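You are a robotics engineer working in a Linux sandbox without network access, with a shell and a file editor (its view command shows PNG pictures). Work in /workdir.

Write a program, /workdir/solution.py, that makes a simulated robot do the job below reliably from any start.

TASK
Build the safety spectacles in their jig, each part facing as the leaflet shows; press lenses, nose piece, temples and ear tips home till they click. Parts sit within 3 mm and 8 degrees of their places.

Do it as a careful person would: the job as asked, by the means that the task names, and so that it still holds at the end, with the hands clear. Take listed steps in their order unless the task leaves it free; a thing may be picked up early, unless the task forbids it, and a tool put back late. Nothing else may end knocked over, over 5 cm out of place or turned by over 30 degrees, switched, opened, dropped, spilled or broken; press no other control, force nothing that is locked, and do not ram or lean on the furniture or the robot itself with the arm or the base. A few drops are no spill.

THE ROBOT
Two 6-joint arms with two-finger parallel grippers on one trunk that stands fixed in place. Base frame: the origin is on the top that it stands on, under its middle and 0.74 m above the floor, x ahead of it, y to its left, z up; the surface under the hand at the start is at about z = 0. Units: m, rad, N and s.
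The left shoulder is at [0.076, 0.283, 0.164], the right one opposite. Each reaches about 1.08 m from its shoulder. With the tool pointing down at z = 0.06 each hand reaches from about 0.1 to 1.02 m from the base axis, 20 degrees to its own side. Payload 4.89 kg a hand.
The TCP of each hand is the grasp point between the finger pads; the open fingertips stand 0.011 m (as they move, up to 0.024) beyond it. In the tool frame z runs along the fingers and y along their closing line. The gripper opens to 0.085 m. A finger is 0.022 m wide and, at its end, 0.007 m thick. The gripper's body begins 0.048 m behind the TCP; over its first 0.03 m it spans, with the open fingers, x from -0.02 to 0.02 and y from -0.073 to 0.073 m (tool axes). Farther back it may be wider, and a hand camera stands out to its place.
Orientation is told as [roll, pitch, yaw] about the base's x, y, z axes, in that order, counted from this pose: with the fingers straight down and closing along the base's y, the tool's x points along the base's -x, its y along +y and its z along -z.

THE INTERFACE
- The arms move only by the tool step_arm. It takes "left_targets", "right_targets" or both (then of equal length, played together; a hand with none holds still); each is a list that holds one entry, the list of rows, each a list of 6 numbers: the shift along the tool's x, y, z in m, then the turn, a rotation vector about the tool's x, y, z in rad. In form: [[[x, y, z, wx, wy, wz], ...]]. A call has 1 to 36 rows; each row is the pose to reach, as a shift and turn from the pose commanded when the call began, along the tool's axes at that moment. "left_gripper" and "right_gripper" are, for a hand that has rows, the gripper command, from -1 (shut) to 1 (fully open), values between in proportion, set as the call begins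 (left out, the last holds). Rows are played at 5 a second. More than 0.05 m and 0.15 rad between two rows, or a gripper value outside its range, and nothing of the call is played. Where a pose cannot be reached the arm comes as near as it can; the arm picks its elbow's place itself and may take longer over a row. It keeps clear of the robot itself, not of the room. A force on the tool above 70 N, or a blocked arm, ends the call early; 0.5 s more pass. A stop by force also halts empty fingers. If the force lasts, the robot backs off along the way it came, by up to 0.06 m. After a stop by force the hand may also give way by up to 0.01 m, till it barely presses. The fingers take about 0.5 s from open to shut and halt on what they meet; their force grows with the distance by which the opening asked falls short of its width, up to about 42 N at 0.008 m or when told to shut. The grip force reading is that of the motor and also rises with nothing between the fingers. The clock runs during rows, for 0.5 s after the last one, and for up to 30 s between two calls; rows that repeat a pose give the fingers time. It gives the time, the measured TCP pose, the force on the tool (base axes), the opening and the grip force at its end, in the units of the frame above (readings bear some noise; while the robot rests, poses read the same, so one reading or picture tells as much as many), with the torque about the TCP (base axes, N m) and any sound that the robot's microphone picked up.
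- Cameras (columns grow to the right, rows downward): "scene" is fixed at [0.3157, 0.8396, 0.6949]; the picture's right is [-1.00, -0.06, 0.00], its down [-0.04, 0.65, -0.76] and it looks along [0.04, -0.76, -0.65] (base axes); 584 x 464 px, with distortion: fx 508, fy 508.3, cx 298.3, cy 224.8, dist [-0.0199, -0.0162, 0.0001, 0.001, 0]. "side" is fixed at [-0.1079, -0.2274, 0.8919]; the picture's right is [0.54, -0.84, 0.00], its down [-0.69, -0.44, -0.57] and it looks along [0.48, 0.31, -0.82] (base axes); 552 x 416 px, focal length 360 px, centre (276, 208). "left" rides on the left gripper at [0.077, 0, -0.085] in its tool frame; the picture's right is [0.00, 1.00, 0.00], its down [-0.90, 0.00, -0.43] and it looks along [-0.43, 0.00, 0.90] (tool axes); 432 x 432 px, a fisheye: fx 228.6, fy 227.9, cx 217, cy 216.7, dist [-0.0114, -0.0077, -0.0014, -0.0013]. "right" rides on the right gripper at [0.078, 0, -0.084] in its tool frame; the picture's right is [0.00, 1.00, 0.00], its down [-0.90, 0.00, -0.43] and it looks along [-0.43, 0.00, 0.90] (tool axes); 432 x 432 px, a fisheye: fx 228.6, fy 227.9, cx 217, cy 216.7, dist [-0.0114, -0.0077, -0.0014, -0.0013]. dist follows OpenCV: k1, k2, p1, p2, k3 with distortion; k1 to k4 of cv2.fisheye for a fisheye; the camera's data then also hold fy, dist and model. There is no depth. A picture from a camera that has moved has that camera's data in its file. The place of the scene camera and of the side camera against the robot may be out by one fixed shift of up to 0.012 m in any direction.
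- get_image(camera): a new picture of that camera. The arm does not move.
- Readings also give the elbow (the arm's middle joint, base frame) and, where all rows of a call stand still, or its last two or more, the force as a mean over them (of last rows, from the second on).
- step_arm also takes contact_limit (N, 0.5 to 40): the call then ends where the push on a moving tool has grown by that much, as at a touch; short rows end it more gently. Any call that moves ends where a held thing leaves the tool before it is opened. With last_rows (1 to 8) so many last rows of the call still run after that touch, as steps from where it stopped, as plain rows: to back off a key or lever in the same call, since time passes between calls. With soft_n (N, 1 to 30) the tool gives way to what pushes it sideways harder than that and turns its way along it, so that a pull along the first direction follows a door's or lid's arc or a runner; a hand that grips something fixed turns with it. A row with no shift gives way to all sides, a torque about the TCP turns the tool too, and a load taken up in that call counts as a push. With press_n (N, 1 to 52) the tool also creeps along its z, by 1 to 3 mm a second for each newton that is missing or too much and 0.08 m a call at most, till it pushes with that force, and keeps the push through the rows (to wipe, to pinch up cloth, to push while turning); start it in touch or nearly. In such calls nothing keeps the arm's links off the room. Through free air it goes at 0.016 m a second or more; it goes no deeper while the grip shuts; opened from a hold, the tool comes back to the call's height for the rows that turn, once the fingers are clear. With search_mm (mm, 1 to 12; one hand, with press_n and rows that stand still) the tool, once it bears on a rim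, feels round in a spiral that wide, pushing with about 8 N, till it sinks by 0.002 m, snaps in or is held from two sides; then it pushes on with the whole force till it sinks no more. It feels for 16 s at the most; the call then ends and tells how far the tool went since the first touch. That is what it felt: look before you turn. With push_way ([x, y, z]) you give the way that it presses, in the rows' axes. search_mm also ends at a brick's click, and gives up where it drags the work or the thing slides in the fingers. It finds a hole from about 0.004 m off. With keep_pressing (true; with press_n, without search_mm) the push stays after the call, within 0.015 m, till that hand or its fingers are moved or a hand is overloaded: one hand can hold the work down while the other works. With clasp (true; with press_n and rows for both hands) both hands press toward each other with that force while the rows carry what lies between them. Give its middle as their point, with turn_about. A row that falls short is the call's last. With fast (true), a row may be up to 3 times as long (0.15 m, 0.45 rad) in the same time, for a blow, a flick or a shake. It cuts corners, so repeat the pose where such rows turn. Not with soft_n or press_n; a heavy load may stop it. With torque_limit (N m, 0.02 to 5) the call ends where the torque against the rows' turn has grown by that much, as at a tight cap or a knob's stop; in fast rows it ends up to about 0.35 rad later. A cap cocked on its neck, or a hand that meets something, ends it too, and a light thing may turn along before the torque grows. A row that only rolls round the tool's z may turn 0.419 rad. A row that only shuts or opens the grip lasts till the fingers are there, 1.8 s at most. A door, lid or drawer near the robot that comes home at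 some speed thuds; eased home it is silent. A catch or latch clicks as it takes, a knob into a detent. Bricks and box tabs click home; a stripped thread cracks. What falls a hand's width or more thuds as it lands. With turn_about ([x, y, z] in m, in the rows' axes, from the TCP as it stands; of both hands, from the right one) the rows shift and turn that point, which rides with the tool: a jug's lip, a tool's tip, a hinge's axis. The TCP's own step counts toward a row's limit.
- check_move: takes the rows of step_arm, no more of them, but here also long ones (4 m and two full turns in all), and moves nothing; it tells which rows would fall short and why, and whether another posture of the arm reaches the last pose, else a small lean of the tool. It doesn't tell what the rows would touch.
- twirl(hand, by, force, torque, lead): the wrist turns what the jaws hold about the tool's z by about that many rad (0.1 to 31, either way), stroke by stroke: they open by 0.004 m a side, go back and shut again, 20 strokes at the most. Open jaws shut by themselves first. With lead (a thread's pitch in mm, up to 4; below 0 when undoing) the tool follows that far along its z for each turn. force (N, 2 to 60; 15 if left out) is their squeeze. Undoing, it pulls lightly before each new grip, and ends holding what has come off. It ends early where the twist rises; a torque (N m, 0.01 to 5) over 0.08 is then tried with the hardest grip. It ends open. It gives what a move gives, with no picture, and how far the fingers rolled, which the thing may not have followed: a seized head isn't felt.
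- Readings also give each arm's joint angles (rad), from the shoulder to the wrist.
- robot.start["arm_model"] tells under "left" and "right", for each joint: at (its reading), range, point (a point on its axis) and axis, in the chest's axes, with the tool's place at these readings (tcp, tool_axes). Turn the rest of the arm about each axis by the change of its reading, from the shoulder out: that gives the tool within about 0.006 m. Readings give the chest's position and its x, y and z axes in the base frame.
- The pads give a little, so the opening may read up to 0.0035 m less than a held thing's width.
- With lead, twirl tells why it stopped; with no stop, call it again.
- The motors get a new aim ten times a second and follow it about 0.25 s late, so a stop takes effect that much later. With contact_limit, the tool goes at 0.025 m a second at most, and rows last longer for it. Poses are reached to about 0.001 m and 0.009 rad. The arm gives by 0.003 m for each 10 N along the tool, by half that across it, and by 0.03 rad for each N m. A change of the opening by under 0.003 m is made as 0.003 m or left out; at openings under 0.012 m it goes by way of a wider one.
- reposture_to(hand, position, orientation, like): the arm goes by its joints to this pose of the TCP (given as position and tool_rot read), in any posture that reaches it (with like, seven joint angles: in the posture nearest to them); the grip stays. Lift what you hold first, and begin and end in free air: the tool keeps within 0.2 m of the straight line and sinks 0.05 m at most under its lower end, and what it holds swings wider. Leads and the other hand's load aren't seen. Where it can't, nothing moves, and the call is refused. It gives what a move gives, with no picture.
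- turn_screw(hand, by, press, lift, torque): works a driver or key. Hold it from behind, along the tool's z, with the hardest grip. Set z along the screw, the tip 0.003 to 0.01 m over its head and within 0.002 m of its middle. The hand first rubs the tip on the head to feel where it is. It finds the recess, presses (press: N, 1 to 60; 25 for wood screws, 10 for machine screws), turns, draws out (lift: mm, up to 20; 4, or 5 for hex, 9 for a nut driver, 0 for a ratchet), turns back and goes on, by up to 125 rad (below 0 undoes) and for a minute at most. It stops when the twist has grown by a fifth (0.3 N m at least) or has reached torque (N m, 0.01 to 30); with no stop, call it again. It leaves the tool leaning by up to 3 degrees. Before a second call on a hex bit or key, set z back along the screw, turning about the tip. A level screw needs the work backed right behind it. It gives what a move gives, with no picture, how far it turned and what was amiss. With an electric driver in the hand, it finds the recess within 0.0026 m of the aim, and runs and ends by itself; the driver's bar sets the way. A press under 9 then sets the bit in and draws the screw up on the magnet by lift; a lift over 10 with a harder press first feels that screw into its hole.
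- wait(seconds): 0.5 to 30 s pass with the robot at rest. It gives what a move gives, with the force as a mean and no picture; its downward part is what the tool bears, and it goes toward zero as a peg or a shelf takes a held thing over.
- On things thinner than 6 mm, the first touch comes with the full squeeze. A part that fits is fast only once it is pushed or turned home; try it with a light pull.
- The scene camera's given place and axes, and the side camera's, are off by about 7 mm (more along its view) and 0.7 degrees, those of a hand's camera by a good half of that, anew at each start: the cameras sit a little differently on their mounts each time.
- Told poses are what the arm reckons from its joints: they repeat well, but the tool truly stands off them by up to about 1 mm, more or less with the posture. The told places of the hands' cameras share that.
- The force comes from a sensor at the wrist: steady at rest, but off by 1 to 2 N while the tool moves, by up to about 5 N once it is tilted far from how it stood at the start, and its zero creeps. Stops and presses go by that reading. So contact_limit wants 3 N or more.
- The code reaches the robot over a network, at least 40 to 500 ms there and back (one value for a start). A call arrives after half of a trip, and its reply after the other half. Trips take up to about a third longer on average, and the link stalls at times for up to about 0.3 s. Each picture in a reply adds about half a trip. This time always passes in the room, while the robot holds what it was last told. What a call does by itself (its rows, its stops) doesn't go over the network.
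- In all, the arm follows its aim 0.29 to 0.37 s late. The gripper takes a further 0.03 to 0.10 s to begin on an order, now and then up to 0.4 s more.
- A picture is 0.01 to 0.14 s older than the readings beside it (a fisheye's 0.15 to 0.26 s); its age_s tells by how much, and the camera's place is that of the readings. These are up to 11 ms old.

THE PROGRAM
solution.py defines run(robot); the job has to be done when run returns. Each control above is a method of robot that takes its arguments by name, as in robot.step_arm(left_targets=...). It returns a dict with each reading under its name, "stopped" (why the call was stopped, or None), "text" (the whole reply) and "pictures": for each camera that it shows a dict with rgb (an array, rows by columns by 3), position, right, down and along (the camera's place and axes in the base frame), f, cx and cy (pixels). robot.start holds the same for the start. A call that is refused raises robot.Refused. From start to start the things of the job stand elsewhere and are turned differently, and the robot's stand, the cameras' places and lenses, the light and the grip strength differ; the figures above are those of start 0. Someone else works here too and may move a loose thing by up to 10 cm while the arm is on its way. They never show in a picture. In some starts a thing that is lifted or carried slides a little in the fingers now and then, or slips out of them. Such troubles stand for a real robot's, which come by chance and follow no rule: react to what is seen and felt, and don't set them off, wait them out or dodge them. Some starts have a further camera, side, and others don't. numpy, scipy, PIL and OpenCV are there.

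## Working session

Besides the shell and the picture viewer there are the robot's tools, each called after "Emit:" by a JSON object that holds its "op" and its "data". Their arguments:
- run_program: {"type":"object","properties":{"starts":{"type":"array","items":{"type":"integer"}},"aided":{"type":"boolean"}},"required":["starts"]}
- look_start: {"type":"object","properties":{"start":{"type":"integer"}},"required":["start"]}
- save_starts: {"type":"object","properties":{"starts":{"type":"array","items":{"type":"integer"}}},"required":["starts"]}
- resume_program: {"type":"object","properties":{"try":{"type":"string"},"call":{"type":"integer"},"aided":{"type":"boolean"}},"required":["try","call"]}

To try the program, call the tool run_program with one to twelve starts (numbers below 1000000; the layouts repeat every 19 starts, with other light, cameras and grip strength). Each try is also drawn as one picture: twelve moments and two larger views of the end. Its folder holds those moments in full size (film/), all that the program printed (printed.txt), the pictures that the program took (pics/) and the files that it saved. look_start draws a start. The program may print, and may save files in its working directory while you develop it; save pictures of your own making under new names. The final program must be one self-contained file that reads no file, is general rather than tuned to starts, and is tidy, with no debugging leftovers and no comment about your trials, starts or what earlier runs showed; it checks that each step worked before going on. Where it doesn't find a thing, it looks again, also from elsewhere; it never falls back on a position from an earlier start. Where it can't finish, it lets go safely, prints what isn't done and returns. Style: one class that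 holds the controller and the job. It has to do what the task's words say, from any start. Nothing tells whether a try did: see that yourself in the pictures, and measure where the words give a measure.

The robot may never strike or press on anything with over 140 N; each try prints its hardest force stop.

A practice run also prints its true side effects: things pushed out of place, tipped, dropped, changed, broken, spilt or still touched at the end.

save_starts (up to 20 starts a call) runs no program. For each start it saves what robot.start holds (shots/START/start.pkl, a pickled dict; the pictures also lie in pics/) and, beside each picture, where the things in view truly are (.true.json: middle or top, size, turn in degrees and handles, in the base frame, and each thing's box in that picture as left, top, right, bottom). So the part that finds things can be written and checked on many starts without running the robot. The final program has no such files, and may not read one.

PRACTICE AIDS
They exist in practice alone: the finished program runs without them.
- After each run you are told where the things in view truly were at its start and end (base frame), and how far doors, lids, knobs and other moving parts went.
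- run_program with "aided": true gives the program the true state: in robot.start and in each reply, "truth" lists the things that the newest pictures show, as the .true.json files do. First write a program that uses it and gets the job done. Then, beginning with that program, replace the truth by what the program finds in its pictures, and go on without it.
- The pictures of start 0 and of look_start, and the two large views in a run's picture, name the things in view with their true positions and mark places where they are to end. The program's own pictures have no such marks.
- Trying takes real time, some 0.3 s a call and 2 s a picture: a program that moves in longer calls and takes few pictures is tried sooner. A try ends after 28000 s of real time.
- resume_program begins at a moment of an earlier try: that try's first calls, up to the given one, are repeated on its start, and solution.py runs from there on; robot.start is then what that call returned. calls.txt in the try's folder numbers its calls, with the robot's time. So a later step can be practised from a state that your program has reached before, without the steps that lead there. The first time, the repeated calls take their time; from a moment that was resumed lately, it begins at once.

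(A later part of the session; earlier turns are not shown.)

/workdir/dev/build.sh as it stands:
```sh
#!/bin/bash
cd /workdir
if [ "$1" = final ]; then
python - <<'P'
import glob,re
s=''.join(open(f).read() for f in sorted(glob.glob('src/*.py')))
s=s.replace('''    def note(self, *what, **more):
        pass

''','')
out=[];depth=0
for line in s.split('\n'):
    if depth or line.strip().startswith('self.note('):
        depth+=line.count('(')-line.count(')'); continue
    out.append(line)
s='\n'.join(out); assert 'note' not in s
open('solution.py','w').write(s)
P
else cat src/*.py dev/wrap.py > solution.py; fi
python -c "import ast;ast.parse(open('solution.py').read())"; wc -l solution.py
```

Emit:
{"op": "run_program", "data": {"starts": [2000,2001,2002,2003,2004,2005,2006,2007,2008,2009,2010,2011], "aided": false}}

```text
start 2000: the program ran to its end; ended at 1150 s after 641 calls; force stops 0; side effects: none; picture: runs/047_start2000/film.png
truly, at the start (base frame, m): side shield middle [0.103, 0.067, 0.017], turned -160.0 degrees; side shield middle [0.272, 0.107, 0.005], turned 146.0 degrees; nose piece middle [0.316, 0.162, 0.006], turned -111.0 degrees; safety lens middle [0.234, 0.313, 0.025], turned -106.0 degrees; safety frame temple middle [0.142, -0.194, 0.066], turned -59.0 degrees; ear tip middle [0.197, -0.301, 0.034], turned -59.0 degrees; safety lens middle [0.21, 0.226, 0.025], turned -106.0 degrees; safety frame temple middle [0.204, -0.158, 0.066], turned -59.0 degrees; ear tip middle [0.259, -0.264, 0.034], turned -59.0 degrees; leaflet middle [0.501, -0.025, 0.133], turned -93.0 degrees; sealed screw box middle [0.57, 0.574, 0.105], turned -86.0 degrees; sealed screw box middle [0.57, 0.58, 0.035], turned -93.0 degrees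; sealed poly bag box middle [0.58, -0.47, 0.035], turned -93.0 degrees
truly, at the end (base frame, m): side shield middle [0.198, -0.016, 0.051], turned -90.0 degrees; side shield middle [0.197, 0.117, 0.051], turned -90.0 degrees; nose piece middle [0.2, 0.05, 0.035], turned -90.0 degrees; safety lens middle [0.2, 0.017, 0.031], turned -90.0 degrees; safety frame temple middle [0.208, 0.117, 0.088], turned -90.0 degrees; ear tip middle [0.205, -0.016, 0.157], turned -90.0 degrees; safety lens middle [0.2, 0.083, 0.031], turned -90.0 degrees; safety frame temple middle [0.209, -0.016, 0.088], turned -90.0 degrees; ear tip middle [0.205, 0.117, 0.157], turned -90.0 degrees; sealed screw box middle [0.57, 0.574, 0.105], turned -86.0 degrees; sealed poly bag box middle [0.58, -0.47, 0.035], turned -93.0 degrees; sealed screw box middle [0.57, 0.58, 0.035], turned -93.0 degrees
truly, parts that move: safety frame bench lamp switch turns from 0 (shut) to 20 (open) degrees: 20 at the start, 20 to 20 on the way, 20 at the end
the nose piece slipped out of the fingers
the spectacles are built

start 2001: the program ran to its end; ended at 1132 s after 577 calls; force stops 0; side effects: none; picture: runs/047_start2001/film.png
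truly, at the start (base frame, m): side shield middle [0.346, 0.04, 0.025], turned 167.0 degrees; side shield middle [0.462, -0.197, 0.004], turned 125.0 degrees; nose piece middle [0.45, 0.1, 0.006], turned -51.0 degrees; safety lens middle [0.266, 0.306, 0.025], turned -86.0 degrees; safety frame temple middle [0.299, -0.173, 0.066], turned -57.0 degrees; ear tip middle [0.359, -0.277, 0.034], turned -57.0 degrees; safety lens middle [0.272, 0.216, 0.025], turned -86.0 degrees; safety frame temple middle [0.359, -0.134, 0.066], turned -57.0 degrees; ear tip middle [0.419, -0.238, 0.034], turned -57.0 degrees; leaflet middle [0.595, 0.024, 0.133], turned -87.0 degrees; sealed poly bag box middle [0.68, -0.47, 0.035], turned -93.0 degrees; temple holder middle [0.359, -0.205, 0.015], turned -57.0 degrees; safety frame front middle [0.3, 0.05, 0.03], turned -90.0 degrees; sealed screw box middle [0.67, 0.574, 0.105], turned -86.0 degrees
truly, at the end (base frame, m): side shield middle [0.297, 0.116, 0.051], turned -90.0 degrees; side shield middle [0.299, -0.016, 0.051], turned -91.0 degrees; nose piece middle [0.301, 0.05, 0.035], turned -90.0 degrees; safety lens middle [0.3, 0.083, 0.031], turned -89.0 degrees; safety frame temple middle [0.31, -0.017, 0.088], turned -90.0 degrees; ear tip middle [0.306, -0.017, 0.157], turned -89.0 degrees; safety lens middle [0.301, 0.017, 0.031], turned -89.0 degrees; safety frame temple middle [0.308, 0.116, 0.088], turned -89.0 degrees; ear tip middle [0.304, 0.116, 0.157], turned -89.0 degrees; sealed screw box middle [0.67, 0.574, 0.105], turned -86.0 degrees; sealed poly bag box middle [0.68, -0.47, 0.035], turned -93.0 degrees
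truly, parts that move: safety frame bench lamp switch turns from 0 (shut) to 20 (open) degrees: 20 at the start, 20 to 20 on the way, 20 at the end
the spectacles are built

start 2002: the program ran to its end; ended at 951 s after 471 calls; force stops 1, the hardest at 70 N; side effects: none; picture: runs/047_start2002/film.png
truly, at the start (base frame, m): side shield middle [0.414, -0.177, 0.017], turned 6.0 degrees; side shield middle [0.401, 0.03, 0.017], turned 31.0 degrees; nose piece middle [0.175, 0.252, 0.011], turned 147.0 degrees; safety lens middle [0.299, 0.359, 0.025], turned -109.0 degrees; safety frame temple middle [0.274, -0.082, 0.066], turned -104.0 degrees; ear tip middle [0.239, -0.197, 0.034], turned -104.0 degrees; safety lens middle [0.27, 0.274, 0.025], turned -109.0 degrees; safety frame temple middle [0.344, -0.099, 0.066], turned -104.0 degrees; ear tip middle [0.308, -0.214, 0.034], turned -104.0 degrees; leaflet middle [0.555, 0.092, 0.133], turned -89.0 degrees; steel test ball middle [0.404, 0.345, 0.012], turned -78.0 degrees; odds tin middle [0.404, 0.345, 0.009], turned -78.0 degrees; safety frame front middle [0.3, 0.1, 0.03], turned -90.0 degrees; temple holder middle [0.291, -0.148, 0.015], turned -104.0 degrees; lens rest middle [0.257, 0.326, 0.011], turned -109.0 degrees; sealed poly bag box middle [0.68, -0.42, 0.035], turned -93.0 degrees
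truly, at the end (base frame, m): side shield middle [0.298, 0.034, 0.051], turned -90.0 degrees; side shield middle [0.298, 0.166, 0.051], turned -90.0 degrees; nose piece middle [0.301, 0.1, 0.035], turned -90.0 degrees; safety lens middle [0.3, 0.133, 0.031], turned -90.0 degrees; safety frame temple middle [0.309, 0.167, 0.088], turned -90.0 degrees; ear tip middle [0.305, 0.167, 0.157], turned -91.0 degrees; safety lens middle [0.3, 0.067, 0.031], turned -90.0 degrees; safety frame temple middle [0.309, 0.034, 0.088], turned -90.0 degrees; ear tip middle [0.305, 0.033, 0.157], turned -90.0 degrees; steel test ball middle [0.404, 0.345, 0.012], turned -78.0 degrees; odds tin middle [0.404, 0.345, 0.009], turned -78.0 degrees; sealed screw box middle [0.67, 0.624, 0.105], turned -86.0 degrees; sealed poly bag box middle [0.68, -0.42, 0.035], turned -93.0 degrees
truly, parts that move: safety frame bench lamp switch turns from 0 (shut) to 20 (open) degrees: 20 at the start, 20 to 20 on the way, 20 at the end
the spectacles are built

start 2003: the program ran to its end; ended at 805 s after 466 calls; force stops 1, the hardest at 70 N; side effects: none; picture: runs/047_start2003/film.png
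truly, at the start (base frame, m): side shield middle [0.314, -0.061, 0.017], turned 134.0 degrees; side shield middle [0.193, 0.095, 0.022], turned 51.0 degrees; nose piece middle [0.14, -0.02, 0.006], turned 20.0 degrees; safety lens middle [0.335, 0.314, 0.025], turned -82.0 degrees; safety frame temple middle [0.125, -0.148, 0.066], turned -90.0 degrees; ear tip middle [0.118, -0.268, 0.034], turned -90.0 degrees; safety lens middle [0.347, 0.225, 0.025], turned -82.0 degrees; safety frame temple middle [0.197, -0.148, 0.066], turned -90.0 degrees; ear tip middle [0.19, -0.268, 0.034], turned -90.0 degrees; leaflet middle [0.524, 0.09, 0.133], turned -90.0 degrees; sealed poly bag box middle [0.63, -0.47, 0.035], turned -93.0 degrees; safety frame front middle [0.25, 0.05, 0.03], turned -90.0 degrees; lens rest middle [0.311, 0.265, 0.011], turned -82.0 degrees
truly, at the end (base frame, m): side shield middle [0.247, -0.016, 0.051], turned -91.0 degrees; side shield middle [0.248, 0.116, 0.051], turned -88.0 degrees; nose piece middle [0.251, 0.05, 0.035], turned -90.0 degrees; safety lens middle [0.25, 0.083, 0.031], turned -91.0 degrees; safety frame temple middle [0.26, 0.117, 0.088], turned -90.0 degrees; ear tip middle [0.256, 0.117, 0.157], turned -91.0 degrees; safety lens middle [0.25, 0.017, 0.031], turned -91.0 degrees; safety frame temple middle [0.258, -0.016, 0.088], turned -91.0 degrees; ear tip middle [0.255, -0.016, 0.157], turned -90.0 degrees; sealed screw box middle [0.62, 0.574, 0.105], turned -86.0 degrees; sealed poly bag box middle [0.63, -0.47, 0.035], turned -93.0 degrees
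truly, parts that move: safety frame bench lamp switch turns from 0 (shut) to 20 (open) degrees: 20 at the start, 20 to 20 on the way, 20 at the end
the spectacles are built

start 2004: the program ran to its end; ended at 813 s after 466 calls; force stops 0; side effects: none; picture: runs/047_start2004/film.png
truly, at the start (base frame, m): side shield middle [0.383, 0.103, 0.017], turned 71.0 degrees; side shield middle [0.216, -0.307, 0.029], turned 111.0 degrees; nose piece middle [0.375, -0.101, 0.006], turned 78.0 degrees; safety lens middle [0.334, 0.267, 0.025], turned -86.0 degrees; safety frame temple middle [0.182, -0.225, 0.066], turned -52.0 degrees; ear tip middle [0.251, -0.323, 0.034], turned -52.0 degrees; safety lens middle [0.34, 0.177, 0.025], turned -86.0 degrees; safety frame temple middle [0.238, -0.181, 0.066], turned -52.0 degrees; ear tip middle [0.308, -0.279, 0.034], turned -52.0 degrees; leaflet middle [0.596, 0.0, 0.133], turned -88.0 degrees; sealed poly bag box middle [0.68, -0.52, 0.035], turned -93.0 degrees; safety frame front middle [0.3, 0.0, 0.03], turned -90.0 degrees; lens rest middle [0.307, 0.22, 0.011], turned -86.0 degrees
truly, at the end (base frame, m): side shield middle [0.297, 0.066, 0.051], turned -90.0 degrees; side shield middle [0.298, -0.067, 0.051], turned -89.0 degrees; nose piece middle [0.301, 0.0, 0.035], turned -90.0 degrees; safety lens middle [0.3, 0.033, 0.031], turned -90.0 degrees; safety frame temple middle [0.309, 0.066, 0.088], turned -90.0 degrees; ear tip middle [0.305, -0.067, 0.157], turned -90.0 degrees; safety lens middle [0.3, -0.033, 0.031], turned -90.0 degrees; safety frame temple middle [0.309, -0.067, 0.088], turned -90.0 degrees; ear tip middle [0.305, 0.066, 0.157], turned -90.0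 degrees; safety frame bench lamp switch middle [0.737, 0.653, 0.341], turned to 20.0 degrees (shut 0.0, open 20.0); sealed screw box middle [0.67, 0.524, 0.105], turned -86.0 degrees; steel test ball middle [0.32, 0.391, 0.012], turned -76.0 degrees; odds tin middle [0.32, 0.391, 0.009], turned -76.0 degrees
truly, parts that move: safety frame bench lamp switch turns from 0 (shut) to 20 (open) degrees: 20 at the start, 20 to 20 on the way, 20 at the end
the spectacles are built

start 2005: the program ran to its end; ended at 959 s after 499 calls; force stops 0; side effects: none; picture: runs/047_start2005/film.png
truly, at the start (base frame, m): side shield middle [0.333, -0.306, 0.017], turned 104.0 degrees; side shield middle [0.308, -0.073, 0.009], turned -93.0 degrees; nose piece middle [0.215, -0.006, 0.006], turned -7.0 degrees; safety lens middle [0.352, 0.311, 0.025], turned -91.0 degrees; safety frame temple middle [0.341, -0.113, 0.066], turned -91.0 degrees; ear tip middle [0.332, -0.233, 0.034], turned -91.0 degrees; safety lens middle [0.35, 0.221, 0.025], turned -91.0 degrees; safety frame temple middle [0.412, -0.115, 0.066], turned -91.0 degrees; ear tip middle [0.404, -0.234, 0.034], turned -91.0 degrees; leaflet middle [0.587, 0.034, 0.133], turned -88.0 degrees; sealed poly bag box middle [0.68, -0.47, 0.035], turned -93.0 degrees; safety frame front middle [0.3, 0.05, 0.03], turned -90.0 degrees; lens rest middle [0.321, 0.267, 0.011], turned -91.0 degrees; temple holder middle [0.372, -0.174, 0.015], turned -91.0 degrees; steel test ball middle [0.364, 0.408, 0.012], turned -75.0 degrees; odds tin middle [0.364, 0.408, 0.009], turned -75.0 degrees
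truly, at the end (base frame, m): side shield middle [0.298, -0.016, 0.051], turned -91.0 degrees; side shield middle [0.298, 0.117, 0.051], turned -90.0 degrees; nose piece middle [0.301, 0.051, 0.035], turned -91.0 degrees; safety lens middle [0.3, 0.083, 0.031], turned -90.0 degrees; safety frame temple middle [0.31, -0.016, 0.088], turned -90.0 degrees; ear tip middle [0.306, -0.016, 0.157], turned -90.0 degrees; safety lens middle [0.3, 0.017, 0.031], turned -90.0 degrees; safety frame temple middle [0.309, 0.117, 0.088], turned -90.0 degrees; ear tip middle [0.306, 0.117, 0.157], turned -90.0 degrees; sealed screw box middle [0.67, 0.574, 0.105], turned -86.0 degrees; steel test ball middle [0.364, 0.408, 0.012], turned -75.0 degrees; odds tin middle [0.364, 0.408, 0.009], turned -75.0 degrees; sealed poly bag box middle [0.68, -0.47, 0.035], turned -93.0 degrees
truly, parts that move: safety frame bench lamp switch turns from 0 (shut) to 20 (open) degrees: 20 at the start, 20 to 20 on the way, 20 at the end
the spectacles are built

start 2006: the program ran to its end; ended at 921 s after 500 calls; force stops 0; side effects: none; picture: runs/047_start2006/film.png
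truly, at the start (base frame, m): side shield middle [0.377, -0.208, 0.017], turned -96.0 degrees; side shield middle [0.163, -0.32, 0.017], turned -31.0 degrees; nose piece middle [0.145, 0.018, 0.006], turned -8.0 degrees; safety lens middle [0.239, 0.265, 0.025], turned -106.0 degrees; safety frame temple middle [0.237, -0.17, 0.066], turned -90.0 degrees; ear tip middle [0.231, -0.29, 0.034], turned -90.0 degrees; safety lens middle [0.215, 0.179, 0.025], turned -106.0 degrees; safety frame temple middle [0.309, -0.17, 0.066], turned -90.0 degrees; ear tip middle [0.303, -0.29, 0.034], turned -90.0 degrees; leaflet middle [0.53, 0.114, 0.133], turned -108.0 degrees; sealed poly bag box middle [0.63, -0.52, 0.035], turned -93.0 degrees; safety frame front middle [0.25, 0.0, 0.03], turned -90.0 degrees
truly, at the end (base frame, m): side shield middle [0.248, 0.067, 0.051], turned -93.0 degrees; side shield middle [0.247, -0.067, 0.051], turned -89.0 degrees; nose piece middle [0.25, 0.0, 0.035], turned -92.0 degrees; safety lens middle [0.25, 0.033, 0.031], turned -90.0 degrees; safety frame temple middle [0.258, -0.067, 0.088], turned -90.0 degrees; ear tip middle [0.255, -0.067, 0.157], turned -90.0 degrees; safety lens middle [0.249, -0.033, 0.031], turned -91.0 degrees; safety frame temple middle [0.259, 0.066, 0.088], turned -90.0 degrees; ear tip middle [0.256, 0.066, 0.157], turned -90.0 degrees; sealed screw box middle [0.62, 0.524, 0.105], turned -86.0 degrees; sealed screw box middle [0.62, 0.53, 0.035], turned -93.0 degrees; sealed poly bag box middle [0.63, -0.52, 0.035], turned -93.0 degrees; leaflet middle [0.53, 0.114, 0.133], turned -108.0 degrees
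truly, parts that move: safety frame bench lamp switch turns from 0 (shut) to 20 (open) degrees: 20 at the start, 20 to 20 on the way, 20 at the end
the spectacles are built

start 2007: the program ran to its end; ended at 907 s after 525 calls; force stops 1, the hardest at 70 N; side effects: none; picture: runs/047_start2007/film.png
truly, at the start (base frame, m): side shield middle [0.26, -0.092, 0.025], turned -89.0 degrees; side shield middle [0.348, -0.179, 0.017], turned 129.0 degrees; nose piece middle [0.085, 0.027, 0.006], turned -96.0 degrees; safety lens middle [0.242, 0.27, 0.025], turned -101.0 degrees; safety frame temple middle [0.226, -0.167, 0.066], turned -96.0 degrees; ear tip middle [0.207, -0.285, 0.034], turned -96.0 degrees; safety lens middle [0.224, 0.182, 0.025], turned -101.0 degrees; safety frame temple middle [0.298, -0.175, 0.066], turned -96.0 degrees; ear tip middle [0.279, -0.293, 0.034], turned -96.0 degrees; sealed poly bag box middle [0.63, -0.52, 0.035], turned -93.0 degrees; leaflet middle [0.518, -0.088, 0.133], turned -90.0 degrees; safety frame front middle [0.25, 0.0, 0.03], turned -90.0 degrees
truly, at the end (base frame, m): side shield middle [0.248, -0.067, 0.051], turned -88.0 degrees; side shield middle [0.247, 0.066, 0.051], turned -89.0 degrees; nose piece middle [0.251, 0.0, 0.035], turned -90.0 degrees; safety lens middle [0.25, 0.033, 0.031], turned -89.0 degrees; safety frame temple middle [0.26, -0.067, 0.088], turned -90.0 degrees; ear tip middle [0.255, 0.066, 0.157], turned -90.0 degrees; safety lens middle [0.25, -0.033, 0.031], turned -89.0 degrees; safety frame temple middle [0.258, 0.066, 0.088], turned -90.0 degrees; ear tip middle [0.256, -0.067, 0.157], turned -89.0 degrees; sealed screw box middle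 [0.62, 0.524, 0.105], turned -86.0 degrees; steel test ball middle [0.362, 0.385, 0.012], turned -85.0 degrees; odds tin middle [0.362, 0.385, 0.009], turned -85.0 degrees; sealed screw box middle [0.62, 0.53, 0.035], turned -93.0 degrees; sealed poly bag box middle [0.63, -0.52, 0.035], turned -93.0 degrees
truly, parts that move: safety frame bench lamp switch turns from 0 (shut) to 20 (open) degrees: 20 at the start, 20 to 20 on the way, 20 at the end
the spectacles are built

start 2008: the program ran to its end; ended at 955 s after 484 calls; force stops 0; side effects: none; picture: runs/047_start2008/film.png
truly, at the start (base frame, m): side shield middle [0.216, -0.1, 0.029], turned -48.0 degrees; side shield middle [0.425, -0.059, 0.017], turned 38.0 degrees; nose piece middle [0.187, 0.104, 0.006], turned 134.0 degrees; safety lens middle [0.349, 0.348, 0.025], turned -95.0 degrees; safety frame temple middle [0.213, -0.047, 0.066], turned -124.0 degrees; ear tip middle [0.141, -0.143, 0.034], turned -124.0 degrees; safety lens middle [0.341, 0.258, 0.025], turned -95.0 degrees; safety frame temple middle [0.273, -0.087, 0.066], turned -124.0 degrees; ear tip middle [0.201, -0.183, 0.034], turned -124.0 degrees; leaflet middle [0.61, 0.066, 0.133], turned -88.0 degrees; sealed poly bag box middle [0.68, -0.42, 0.035], turned -93.0 degrees; sealed screw box middle [0.67, 0.624, 0.105], turned -86.0 degrees; sealed screw box middle [0.67, 0.63, 0.035], turned -93.0 degrees; safety frame bench lamp switch middle [0.737, 0.753, 0.341], turned to 20.0 degrees (shut 0.0, open 20.0)
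truly, at the end (base frame, m): side shield middle [0.297, 0.034, 0.051], turned -91.0 degrees; side shield middle [0.299, 0.167, 0.051], turned -92.0 degrees; nose piece middle [0.301, 0.1, 0.035], turned -91.0 degrees; safety lens middle [0.301, 0.133, 0.031], turned -91.0 degrees; safety frame temple middle [0.31, 0.167, 0.088], turned -91.0 degrees; ear tip middle [0.306, 0.167, 0.157], turned -90.0 degrees; safety lens middle [0.3, 0.067, 0.031], turned -91.0 degrees; safety frame temple middle [0.308, 0.034, 0.088], turned -91.0 degrees; ear tip middle [0.305, 0.034, 0.157], turned -91.0 degrees; sealed screw box middle [0.67, 0.624, 0.105], turned -86.0 degrees; sealed poly bag box middle [0.68, -0.42, 0.035], turned -93.0 degrees; steel test ball middle [0.338, 0.492, 0.012], turned -64.0 degrees; odds tin middle [0.338, 0.492, 0.009], turned -64.0 degrees; safety frame bench lamp switch middle [0.737, 0.753, 0.341], turned to 20.0 degrees (shut 0.0, open 20.0)
truly, parts that move: safety frame bench lamp switch turns from 0 (shut) to 20 (open) degrees: 20 at the start, 20 to 20 on the way, 20 at the end
the spectacles are built

start 2009: the program ran to its end; ended at 846 s after 478 calls; force stops 0; side effects: none; picture: runs/047_start2009/film.png
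truly, at the start (base frame, m): side shield middle [0.391, -0.069, 0.017], turned 180.0 degrees; side shield middle [0.384, 0.009, 0.017], turned 75.0 degrees; nose piece middle [0.386, 0.077, 0.006], turned -142.0 degrees; safety lens middle [0.27, 0.272, 0.025], turned -70.0 degrees; safety frame temple middle [0.224, -0.172, 0.066], turned -106.0 degrees; ear tip middle [0.184, -0.286, 0.034], turned -106.0 degrees; safety lens middle [0.301, 0.188, 0.025], turned -70.0 degrees; safety frame temple middle [0.293, -0.193, 0.066], turned -106.0 degrees; ear tip middle [0.254, -0.306, 0.034], turned -106.0 degrees; leaflet middle [0.6, -0.013, 0.133], turned -90.0 degrees; sealed poly bag box middle [0.68, -0.52, 0.035], turned -93.0 degrees; safety frame front middle [0.3, 0.0, 0.03], turned -90.0 degrees; lens rest middle [0.257, 0.22, 0.011], turned -70.0 degrees; sealed screw box middle [0.67, 0.524, 0.105], turned -86.0 degrees
truly, at the end (base frame, m): side shield middle [0.298, -0.066, 0.051], turned -90.0 degrees; side shield middle [0.297, 0.067, 0.051], turned -92.0 degrees; nose piece middle [0.301, 0.0, 0.035], turned -90.0 degrees; safety lens middle [0.3, -0.033, 0.031], turned -90.0 degrees; safety frame temple middle [0.309, 0.067, 0.088], turned -90.0 degrees; ear tip middle [0.305, 0.067, 0.157], turned -90.0 degrees; safety lens middle [0.3, 0.033, 0.031], turned -90.0 degrees; safety frame temple middle [0.309, -0.066, 0.088], turned -89.0 degrees; ear tip middle [0.306, -0.066, 0.157], turned -89.0 degrees; sealed screw box middle [0.67, 0.524, 0.105], turned -86.0 degrees; steel test ball middle [0.283, 0.412, 0.012], turned -54.0 degrees
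truly, parts that move: safety frame bench lamp switch turns from 0 (shut) to 20 (open) degrees: 20 at the start, 20 to 20 on the way, 20 at the end
the spectacles are built

start 2010: the program ran to its end; ended at 861 s after 472 calls; force stops 1, the hardest at 70 N; side effects: none; picture: runs/047_start2010/film.png
truly, at the start (base frame, m): side shield middle [0.45, -0.097, 0.017], turned -69.0 degrees; side shield middle [0.359, -0.003, 0.017], turned -162.0 degrees; nose piece middle [0.431, 0.096, 0.006], turned 29.0 degrees; safety lens middle [0.259, 0.267, 0.025], turned -67.0 degrees; safety frame temple middle [0.186, -0.173, 0.066], turned -116.0 degrees; ear tip middle [0.127, -0.277, 0.034], turned -116.0 degrees; safety lens middle [0.295, 0.184, 0.025], turned -67.0 degrees; safety frame temple middle [0.251, -0.205, 0.066], turned -116.0 degrees; ear tip middle [0.192, -0.309, 0.034], turned -116.0 degrees; leaflet middle [0.637, -0.02, 0.133], turned -91.0 degrees; safety frame front middle [0.3, 0.0, 0.03], turned -90.0 degrees; lens rest middle [0.249, 0.214, 0.011], turned -67.0 degrees; sealed poly bag box middle [0.68, -0.52, 0.035], turned -93.0 degrees; sealed screw box middle [0.67, 0.524, 0.105], turned -86.0 degrees; steel test ball middle [0.273, 0.373, 0.012], turned -73.0 degrees; odds tin middle [0.273, 0.373, 0.009], turned -73.0 degrees
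truly, at the end (base frame, m): side shield middle [0.298, -0.067, 0.051], turned -90.0 degrees; side shield middle [0.298, 0.066, 0.051], turned -91.0 degrees; nose piece middle [0.301, 0.0, 0.035], turned -91.0 degrees; safety lens middle [0.3, -0.033, 0.031], turned -91.0 degrees; safety frame temple middle [0.31, 0.066, 0.088], turned -90.0 degrees; ear tip middle [0.306, 0.066, 0.157], turned -90.0 degrees; safety lens middle [0.3, 0.033, 0.031], turned -90.0 degrees; safety frame temple middle [0.309, -0.067, 0.088], turned -90.0 degrees; ear tip middle [0.305, -0.067, 0.157], turned -90.0 degrees; sealed screw box middle [0.67, 0.524, 0.105], turned -86.0 degrees
truly, parts that move: safety frame bench lamp switch turns from 0 (shut) to 20 (open) degrees: 20 at the start, 20 to 20 on the way, 20 at the end
the spectacles are built

start 2011: the program ran to its end; ended at 910 s after 473 calls; force stops 2, the hardest at 76 N; side effects: none; picture: runs/047_start2011/film.png
truly, at the start (base frame, m): side shield middle [0.208, -0.242, 0.017], turned -43.0 degrees; side shield middle [0.283, -0.266, 0.017], turned -38.0 degrees; nose piece middle [0.135, 0.118, 0.006], turned 177.0 degrees; safety lens middle [0.323, 0.381, 0.025], turned -75.0 degrees; safety frame temple middle [0.293, -0.067, 0.066], turned -78.0 degrees; ear tip middle [0.312, -0.186, 0.034], turned -78.0 degrees; safety lens middle [0.346, 0.294, 0.025], turned -75.0 degrees; safety frame temple middle [0.364, -0.052, 0.066], turned -78.0 degrees; ear tip middle [0.383, -0.171, 0.034], turned -78.0 degrees; leaflet middle [0.599, 0.206, 0.133], turned -88.0 degrees; safety frame front middle [0.3, 0.1, 0.03], turned -90.0 degrees; lens rest middle [0.306, 0.33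, 0.011], turned -75.0 degrees; temple holder middle [0.338, -0.119, 0.015], turned -78.0 degrees; sealed poly bag box middle [0.68, -0.42, 0.035], turned -93.0 degrees
truly, at the end (base frame, m): side shield middle [0.298, 0.167, 0.051], turned -90.0 degrees; side shield middle [0.297, 0.034, 0.051], turned -90.0 degrees; nose piece middle [0.301, 0.1, 0.035], turned -90.0 degrees; safety lens middle [0.3, 0.133, 0.031], turned -90.0 degrees; safety frame temple middle [0.309, 0.034, 0.088], turned -90.0 degrees; ear tip middle [0.305, 0.034, 0.157], turned -90.0 degrees; safety lens middle [0.3, 0.067, 0.031], turned -91.0 degrees; safety frame temple middle [0.31, 0.167, 0.088], turned -90.0 degrees; ear tip middle [0.306, 0.167, 0.157], turned -91.0 degrees; leaflet middle [0.599, 0.206, 0.133], turned -88.0 degrees; sealed screw box middle [0.67, 0.624, 0.105], turned -86.0 degrees; sealed poly bag box middle [0.68, -0.42, 0.035], turned -93.0 degrees; lens rest middle [0.306, 0.33, 0.011], turned -75.0 degrees
truly, parts that move: safety frame bench lamp switch turns from 0 (shut) to 20 (open) degrees: 20 at the start, 20 to 20 on the way, 20 at the end
the spectacles are built
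```

```bash
cd /workdir && md5sum solution.py dev/solution_047.py; for s in 2002 2003 2007 2010 2011; do echo "== $s"; grep -v -E "^[0-9]+ [0-9.]+ s [a-z_]+$" runs/047_start$s/calls.txt | head -5; cat runs/047_start$s/printed.txt; done; ls runs/047_start2011/film; python - <<'E'
import cv2,numpy as np,glob
ims=[]
for s in range(2000,2012):
    fs=sorted(f for f in glob.glob(f'runs/047_start{s}/pics/*.png'))
    im=cv2.imread(fs[-2])[30:330,66:366].copy(); im=cv2.resize(im,None,fx=1.4,fy=1.4,interpolation=cv2.INTER_CUBIC)
    cv2.putText(im,str(s),(5,22),0,0.7,(0,255,255),2); ims.append(im)
cv2.imwrite('v/end047.png',np.vstack([np.hstack(ims[i:i+4]) for i in (0,4,8)]))
E
```

```text
38a542378e1d672e4a274df0f82b878e  solution.py
38a542378e1d672e4a274df0f82b878e  dev/solution_047.py
== 2002
the spectacles are built
== 2003
the spectacles are built
== 2007
the spectacles are built
== 2010
the spectacles are built
== 2011
the spectacles are built
00_0s.png
01_29s.png
02_90s.png
03_119s.png
04_175s.png
05_218s.png
06_308s.png
07_380s.png
08_473s.png
09_588s.png
10_810s.png
11_910s.png
```

View /workdir/v/end047.png

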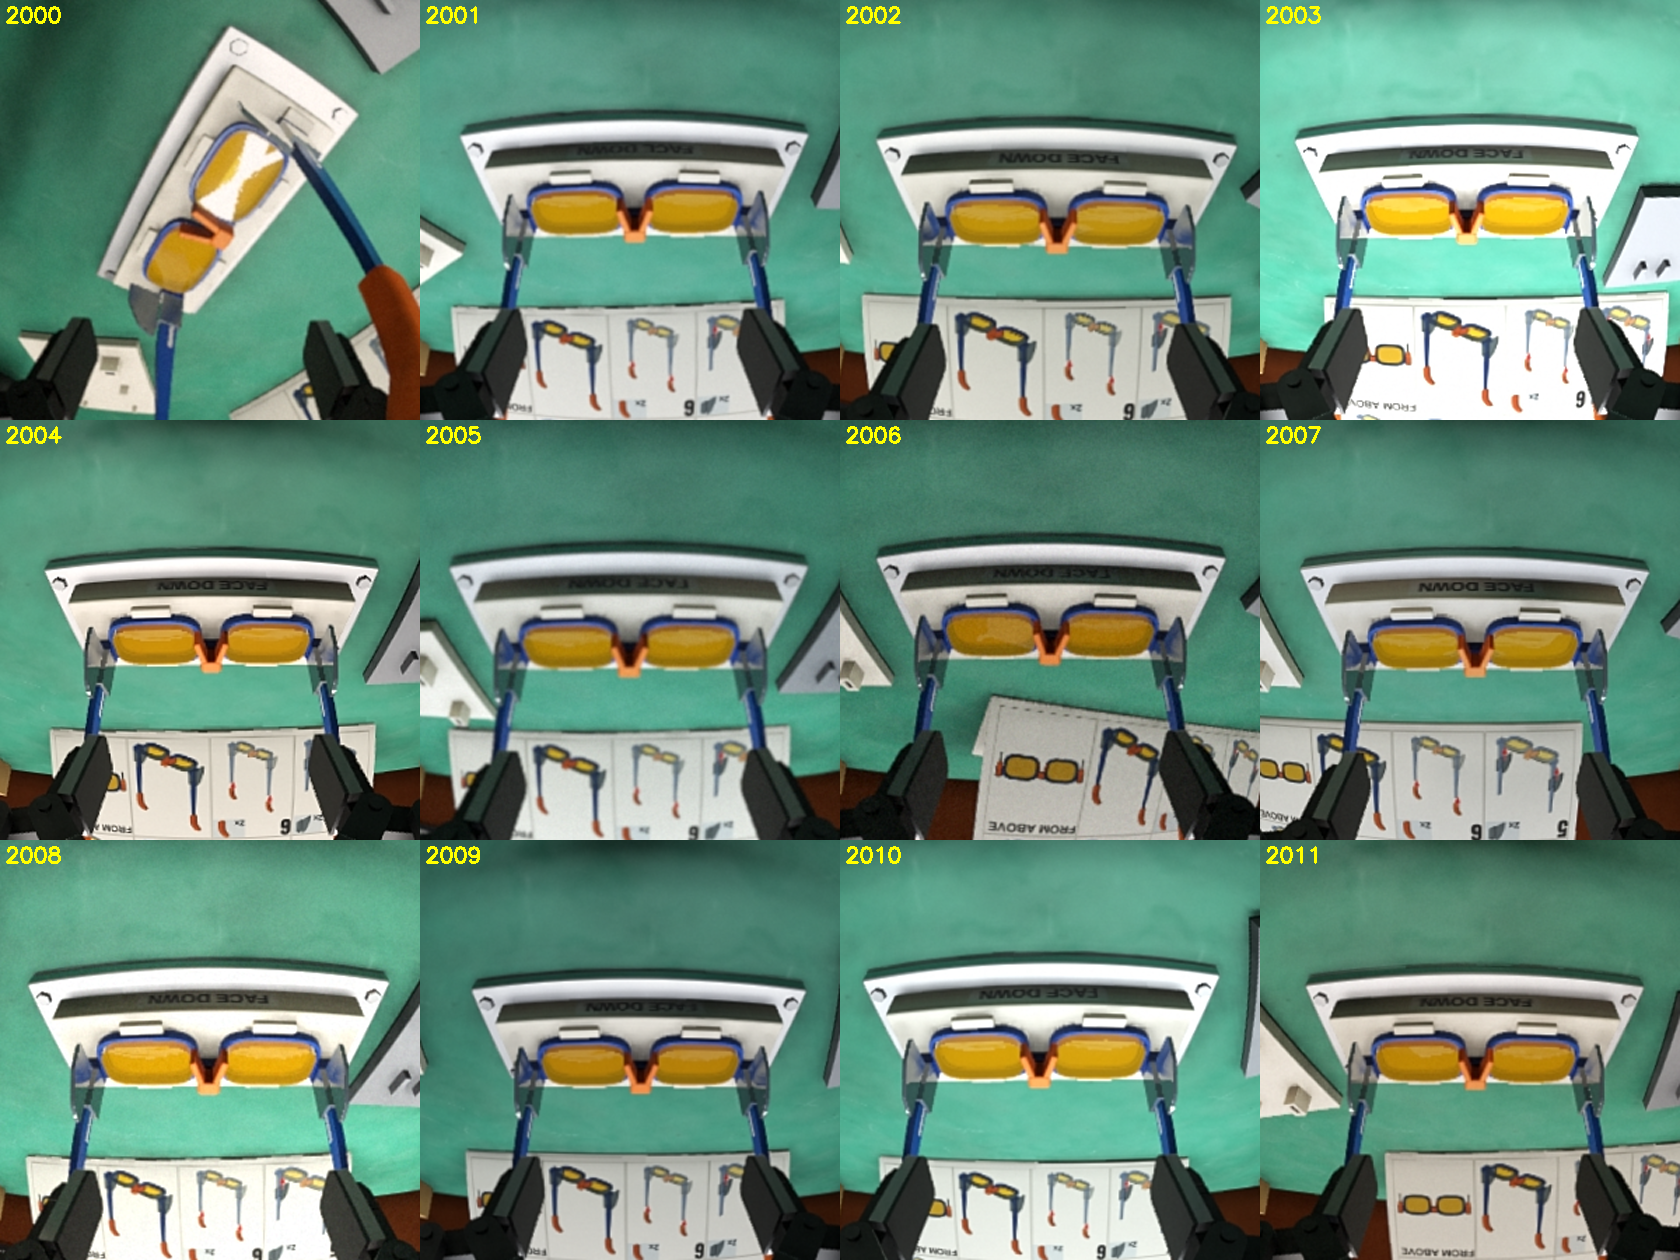

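View /workdir/runs/047_start2011/film.png

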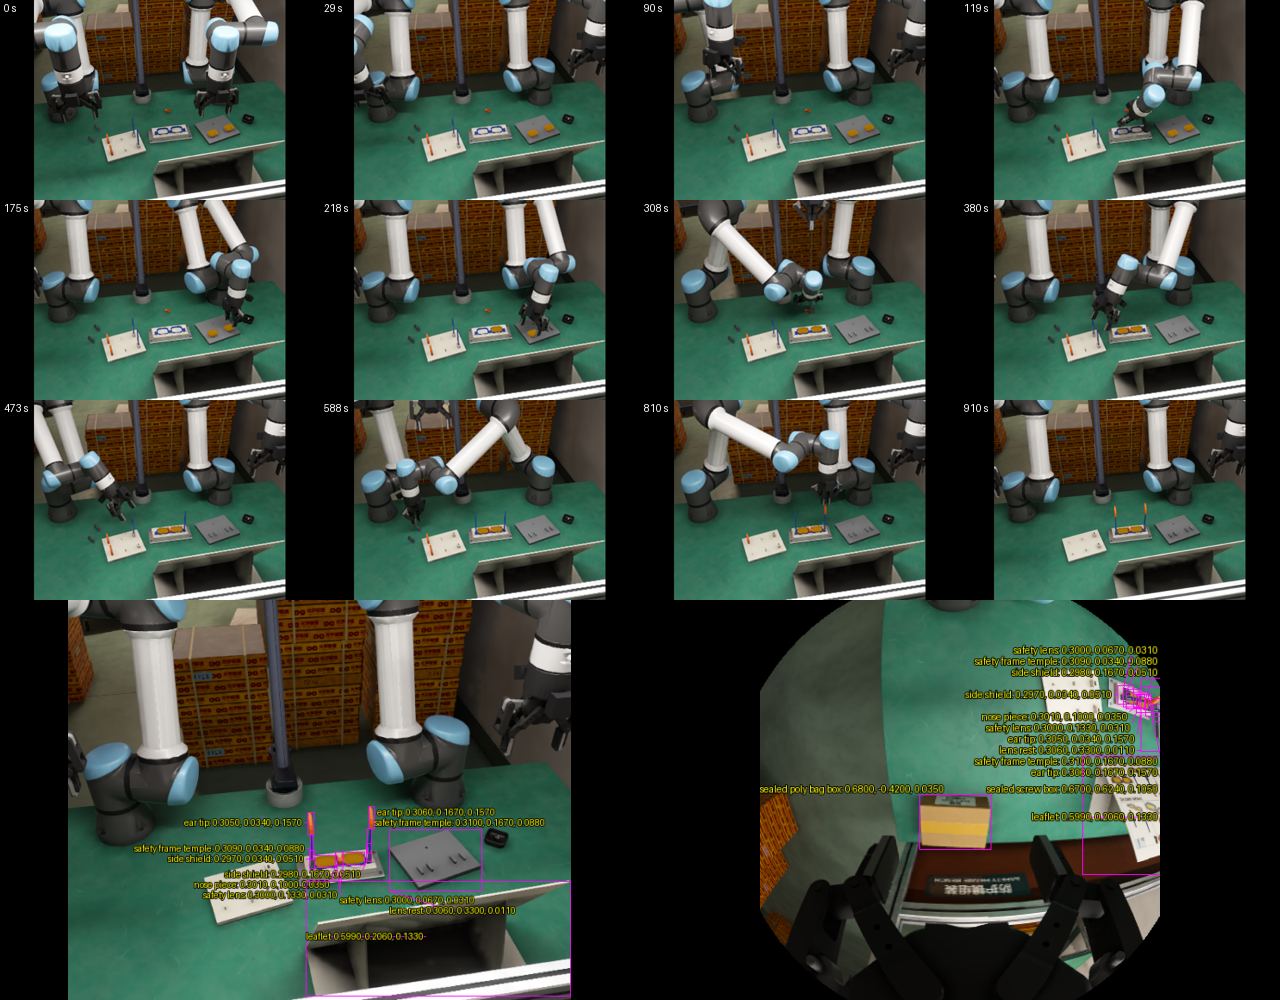

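```bash
cd /workdir && dev/build.sh
```

```text
2144 solution.py
```

Emit:
{"op": "run_program", "data": {"starts": [2002,2003,2007,2010,2011], "aided": true}}

```text
start 2002: the program ran to its end; ended at 974 s after 483 calls; force stops 1, the hardest at 70 N; side effects: none; picture: runs/048_start2002/film.png
truly, at the start (base frame, m): side shield middle [0.414, -0.177, 0.017], turned 6.0 degrees; side shield middle [0.401, 0.03, 0.017], turned 31.0 degrees; nose piece middle [0.175, 0.252, 0.011], turned 147.0 degrees; safety lens middle [0.299, 0.359, 0.025], turned -109.0 degrees; safety frame temple middle [0.274, -0.082, 0.066], turned -104.0 degrees; ear tip middle [0.239, -0.197, 0.034], turned -104.0 degrees; safety lens middle [0.27, 0.274, 0.025], turned -109.0 degrees; safety frame temple middle [0.344, -0.099, 0.066], turned -104.0 degrees; ear tip middle [0.308, -0.214, 0.034], turned -104.0 degrees; leaflet middle [0.555, 0.092, 0.133], turned -89.0 degrees; steel test ball middle [0.404, 0.345, 0.012], turned -78.0 degrees; odds tin middle [0.404, 0.345, 0.009], turned -78.0 degrees; safety frame front middle [0.3, 0.1, 0.03], turned -90.0 degrees; temple holder middle [0.291, -0.148, 0.015], turned -104.0 degrees; lens rest middle [0.257, 0.326, 0.011], turned -109.0 degrees; sealed poly bag box middle [0.68, -0.42, 0.035], turned -93.0 degrees
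truly, at the end (base frame, m): side shield middle [0.299, 0.034, 0.051], turned -90.0 degrees; side shield middle [0.297, 0.166, 0.051], turned -88.0 degrees; nose piece middle [0.301, 0.1, 0.035], turned -89.0 degrees; safety lens middle [0.3, 0.133, 0.031], turned -89.0 degrees; safety frame temple middle [0.308, 0.167, 0.088], turned -89.0 degrees; ear tip middle [0.305, 0.167, 0.157], turned -90.0 degrees; safety lens middle [0.301, 0.067, 0.031], turned -89.0 degrees; safety frame temple middle [0.31, 0.034, 0.088], turned -89.0 degrees; ear tip middle [0.306, 0.034, 0.157], turned -90.0 degrees; steel test ball middle [0.404, 0.345, 0.012], turned -78.0 degrees; odds tin middle [0.404, 0.345, 0.009], turned -78.0 degrees; sealed screw box middle [0.67, 0.624, 0.105], turned -86.0 degrees; sealed poly bag box middle [0.68, -0.42, 0.035], turned -93.0 degrees
truly, parts that move: safety frame bench lamp switch turns from 0 (shut) to 20 (open) degrees: 20 at the start, 20 to 20 on the way, 20 at the end
the spectacles are built
END built 9 calls 483 sim 974 real 1148 cpu 88 moved333 moved383

start 2003: the program ran to its end; ended at 835 s after 484 calls; force stops 0; side effects: none; picture: runs/048_start2003/film.png
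truly, at the start (base frame, m): side shield middle [0.314, -0.061, 0.017], turned 134.0 degrees; side shield middle [0.193, 0.095, 0.022], turned 51.0 degrees; nose piece middle [0.14, -0.02, 0.006], turned 20.0 degrees; safety lens middle [0.335, 0.314, 0.025], turned -82.0 degrees; safety frame temple middle [0.125, -0.148, 0.066], turned -90.0 degrees; ear tip middle [0.118, -0.268, 0.034], turned -90.0 degrees; safety lens middle [0.347, 0.225, 0.025], turned -82.0 degrees; safety frame temple middle [0.197, -0.148, 0.066], turned -90.0 degrees; ear tip middle [0.19, -0.268, 0.034], turned -90.0 degrees; leaflet middle [0.524, 0.09, 0.133], turned -90.0 degrees; sealed poly bag box middle [0.63, -0.47, 0.035], turned -93.0 degrees; safety frame front middle [0.25, 0.05, 0.03], turned -90.0 degrees; lens rest middle [0.311, 0.265, 0.011], turned -82.0 degrees
truly, at the end (base frame, m): side shield middle [0.247, -0.016, 0.051], turned -90.0 degrees; side shield middle [0.248, 0.117, 0.051], turned -90.0 degrees; nose piece middle [0.25, 0.05, 0.035], turned -90.0 degrees; safety lens middle [0.25, 0.083, 0.031], turned -90.0 degrees; safety frame temple middle [0.259, 0.117, 0.088], turned -90.0 degrees; ear tip middle [0.255, 0.117, 0.157], turned -90.0 degrees; safety lens middle [0.25, 0.017, 0.031], turned -90.0 degrees; safety frame temple middle [0.259, -0.016, 0.088], turned -90.0 degrees; ear tip middle [0.255, -0.016, 0.157], turned -90.0 degrees; sealed screw box middle [0.62, 0.574, 0.105], turned -86.0 degrees; sealed poly bag box middle [0.63, -0.47, 0.035], turned -93.0 degrees
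truly, parts that move: safety frame bench lamp switch turns from 0 (shut) to 20 (open) degrees: 20 at the start, 20 to 20 on the way, 20 at the end
the spectacles are built
END built 9 calls 484 sim 834 real 1086 cpu 94 moved318 moved382

start 2007: the program ran to its end; ended at 1015 s after 595 calls; force stops 0; side effects: none; picture: runs/048_start2007/film.png
truly, at the start (base frame, m): side shield middle [0.26, -0.092, 0.025], turned -89.0 degrees; side shield middle [0.348, -0.179, 0.017], turned 129.0 degrees; nose piece middle [0.085, 0.027, 0.006], turned -96.0 degrees; safety lens middle [0.242, 0.27, 0.025], turned -101.0 degrees; safety frame temple middle [0.226, -0.167, 0.066], turned -96.0 degrees; ear tip middle [0.207, -0.285, 0.034], turned -96.0 degrees; safety lens middle [0.224, 0.182, 0.025], turned -101.0 degrees; safety frame temple middle [0.298, -0.175, 0.066], turned -96.0 degrees; ear tip middle [0.279, -0.293, 0.034], turned -96.0 degrees; sealed poly bag box middle [0.63, -0.52, 0.035], turned -93.0 degrees; leaflet middle [0.518, -0.088, 0.133], turned -90.0 degrees; safety frame front middle [0.25, 0.0, 0.03], turned -90.0 degrees
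truly, at the end (base frame, m): side shield middle [0.247, -0.066, 0.051], turned -91.0 degrees; side shield middle [0.248, 0.066, 0.051], turned -88.0 degrees; nose piece middle [0.25, 0.0, 0.035], turned -91.0 degrees; safety lens middle [0.25, 0.033, 0.031], turned -90.0 degrees; safety frame temple middle [0.259, -0.067, 0.088], turned -90.0 degrees; ear tip middle [0.255, 0.066, 0.157], turned -90.0 degrees; safety lens middle [0.25, -0.033, 0.031], turned -90.0 degrees; safety frame temple middle [0.259, 0.066, 0.088], turned -89.0 degrees; ear tip middle [0.255, -0.067, 0.157], turned -90.0 degrees; sealed screw box middle [0.62, 0.524, 0.105], turned -86.0 degrees; steel test ball middle [0.362, 0.385, 0.012], turned -85.0 degrees; odds tin middle [0.362, 0.385, 0.009], turned -85.0 degrees; sealed screw box middle [0.62, 0.53, 0.035], turned -93.0 degrees; sealed poly bag box middle [0.63, -0.52, 0.035], turned -93.0 degrees
truly, parts that move: safety frame bench lamp switch turns from 0 (shut) to 20 (open) degrees: 20 at the start, 20 to 20 on the way, 20 at the end
the grip on the side shield missed
the spectacles are built
END built 9 calls 595 sim 1014 real 1271 cpu 120 moved339 moved375 slid482 moved487

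start 2010: the program ran to its end; ended at 869 s after 473 calls; force stops 0; side effects: none; picture: runs/048_start2010/film.png
truly, at the start (base frame, m): side shield middle [0.45, -0.097, 0.017], turned -69.0 degrees; side shield middle [0.359, -0.003, 0.017], turned -162.0 degrees; nose piece middle [0.431, 0.096, 0.006], turned 29.0 degrees; safety lens middle [0.259, 0.267, 0.025], turned -67.0 degrees; safety frame temple middle [0.186, -0.173, 0.066], turned -116.0 degrees; ear tip middle [0.127, -0.277, 0.034], turned -116.0 degrees; safety lens middle [0.295, 0.184, 0.025], turned -67.0 degrees; safety frame temple middle [0.251, -0.205, 0.066], turned -116.0 degrees; ear tip middle [0.192, -0.309, 0.034], turned -116.0 degrees; leaflet middle [0.637, -0.02, 0.133], turned -91.0 degrees; safety frame front middle [0.3, 0.0, 0.03], turned -90.0 degrees; lens rest middle [0.249, 0.214, 0.011], turned -67.0 degrees; sealed poly bag box middle [0.68, -0.52, 0.035], turned -93.0 degrees; sealed screw box middle [0.67, 0.524, 0.105], turned -86.0 degrees; steel test ball middle [0.273, 0.373, 0.012], turned -73.0 degrees; odds tin middle [0.273, 0.373, 0.009], turned -73.0 degrees
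truly, at the end (base frame, m): side shield middle [0.298, -0.066, 0.051], turned -90.0 degrees; side shield middle [0.298, 0.067, 0.051], turned -90.0 degrees; nose piece middle [0.301, 0.0, 0.035], turned -90.0 degrees; safety lens middle [0.3, -0.033, 0.031], turned -90.0 degrees; safety frame temple middle [0.309, 0.067, 0.088], turned -90.0 degrees; ear tip middle [0.305, 0.067, 0.157], turned -89.0 degrees; safety lens middle [0.3, 0.033, 0.031], turned -90.0 degrees; safety frame temple middle [0.309, -0.066, 0.088], turned -90.0 degrees; ear tip middle [0.306, -0.066, 0.157], turned -90.0 degrees; sealed screw box middle [0.67, 0.524, 0.105], turned -86.0 degrees
truly, parts that move: safety frame bench lamp switch turns from 0 (shut) to 20 (open) degrees: 20 at the start, 20 to 20 on the way, 20 at the end
the spectacles are built
END built 9 calls 473 sim 868 real 1073 cpu 89 slid86 moved315 moved366

start 2011: the program ran to its end; ended at 916 s after 476 calls; force stops 0; side effects: none; picture: runs/048_start2011/film.png
truly, at the start (base frame, m): side shield middle [0.208, -0.242, 0.017], turned -43.0 degrees; side shield middle [0.283, -0.266, 0.017], turned -38.0 degrees; nose piece middle [0.135, 0.118, 0.006], turned 177.0 degrees; safety lens middle [0.323, 0.381, 0.025], turned -75.0 degrees; safety frame temple middle [0.293, -0.067, 0.066], turned -78.0 degrees; ear tip middle [0.312, -0.186, 0.034], turned -78.0 degrees; safety lens middle [0.346, 0.294, 0.025], turned -75.0 degrees; safety frame temple middle [0.364, -0.052, 0.066], turned -78.0 degrees; ear tip middle [0.383, -0.171, 0.034], turned -78.0 degrees; leaflet middle [0.599, 0.206, 0.133], turned -88.0 degrees; safety frame front middle [0.3, 0.1, 0.03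], turned -90.0 degrees; lens rest middle [0.306, 0.33, 0.011], turned -75.0 degrees; temple holder middle [0.338, -0.119, 0.015], turned -78.0 degrees; sealed poly bag box middle [0.68, -0.42, 0.035], turned -93.0 degrees
truly, at the end (base frame, m): side shield middle [0.298, 0.166, 0.051], turned -89.0 degrees; side shield middle [0.297, 0.033, 0.051], turned -90.0 degrees; nose piece middle [0.3, 0.1, 0.035], turned -90.0 degrees; safety lens middle [0.3, 0.133, 0.031], turned -90.0 degrees; safety frame temple middle [0.309, 0.033, 0.088], turned -90.0 degrees; ear tip middle [0.305, 0.033, 0.157], turned -91.0 degrees; safety lens middle [0.3, 0.067, 0.031], turned -91.0 degrees; safety frame temple middle [0.309, 0.166, 0.088], turned -90.0 degrees; ear tip middle [0.305, 0.166, 0.157], turned -90.0 degrees; leaflet middle [0.599, 0.206, 0.133], turned -88.0 degrees; sealed screw box middle [0.67, 0.624, 0.105], turned -86.0 degrees; sealed poly bag box middle [0.68, -0.42, 0.035], turned -93.0 degrees
the spectacles are built
END built 9 calls 476 sim 916 real 1111 cpu 93 moved323 moved375
```

```bash
cd /workdir && dev/build.sh final && md5sum solution.py && for d in runs/048_*; do echo "== $d"; grep -v "head pan" $d/notes.txt | grep -B3 -A3 "   ! " | cut -c1-260; done
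```

```text
2041 solution.py
38a542378e1d672e4a274df0f82b878e  solution.py
== runs/048_start2002
  128 slid sup 0.96 n 100 moved [-1.1, 0.9, 0.0, -28.5, 0.4, -0.5] err [-1.2, 0.5, 0.3] y0 t2 
  130 peck u 0.0 v 0.0 height 1.8 
  139 press push 26.6 sunk -1.5 snap
   ! 140 ['stopped in row 1 (left hand): the force on the tool passed its limit at 70 N (the readings are from after the stop); the commanded pose is n']
 171 plan nose piece right lean 18/0 w 12.4 open 26 cost -0.1 score 0.90  err [-1.0, -1.8, 0.7] y-1 t0 
  174 there sup 0.90 n 88 moved [-0.1, 0.5, 0.1, 1.7, -9.6, 8.2] err [-1.1, -1.3, 0.8] y0 t0 
  177 grip width 14.0 height 0.7 
== runs/048_start2003
== runs/048_start2007
== runs/048_start2010
== runs/048_start2011
```

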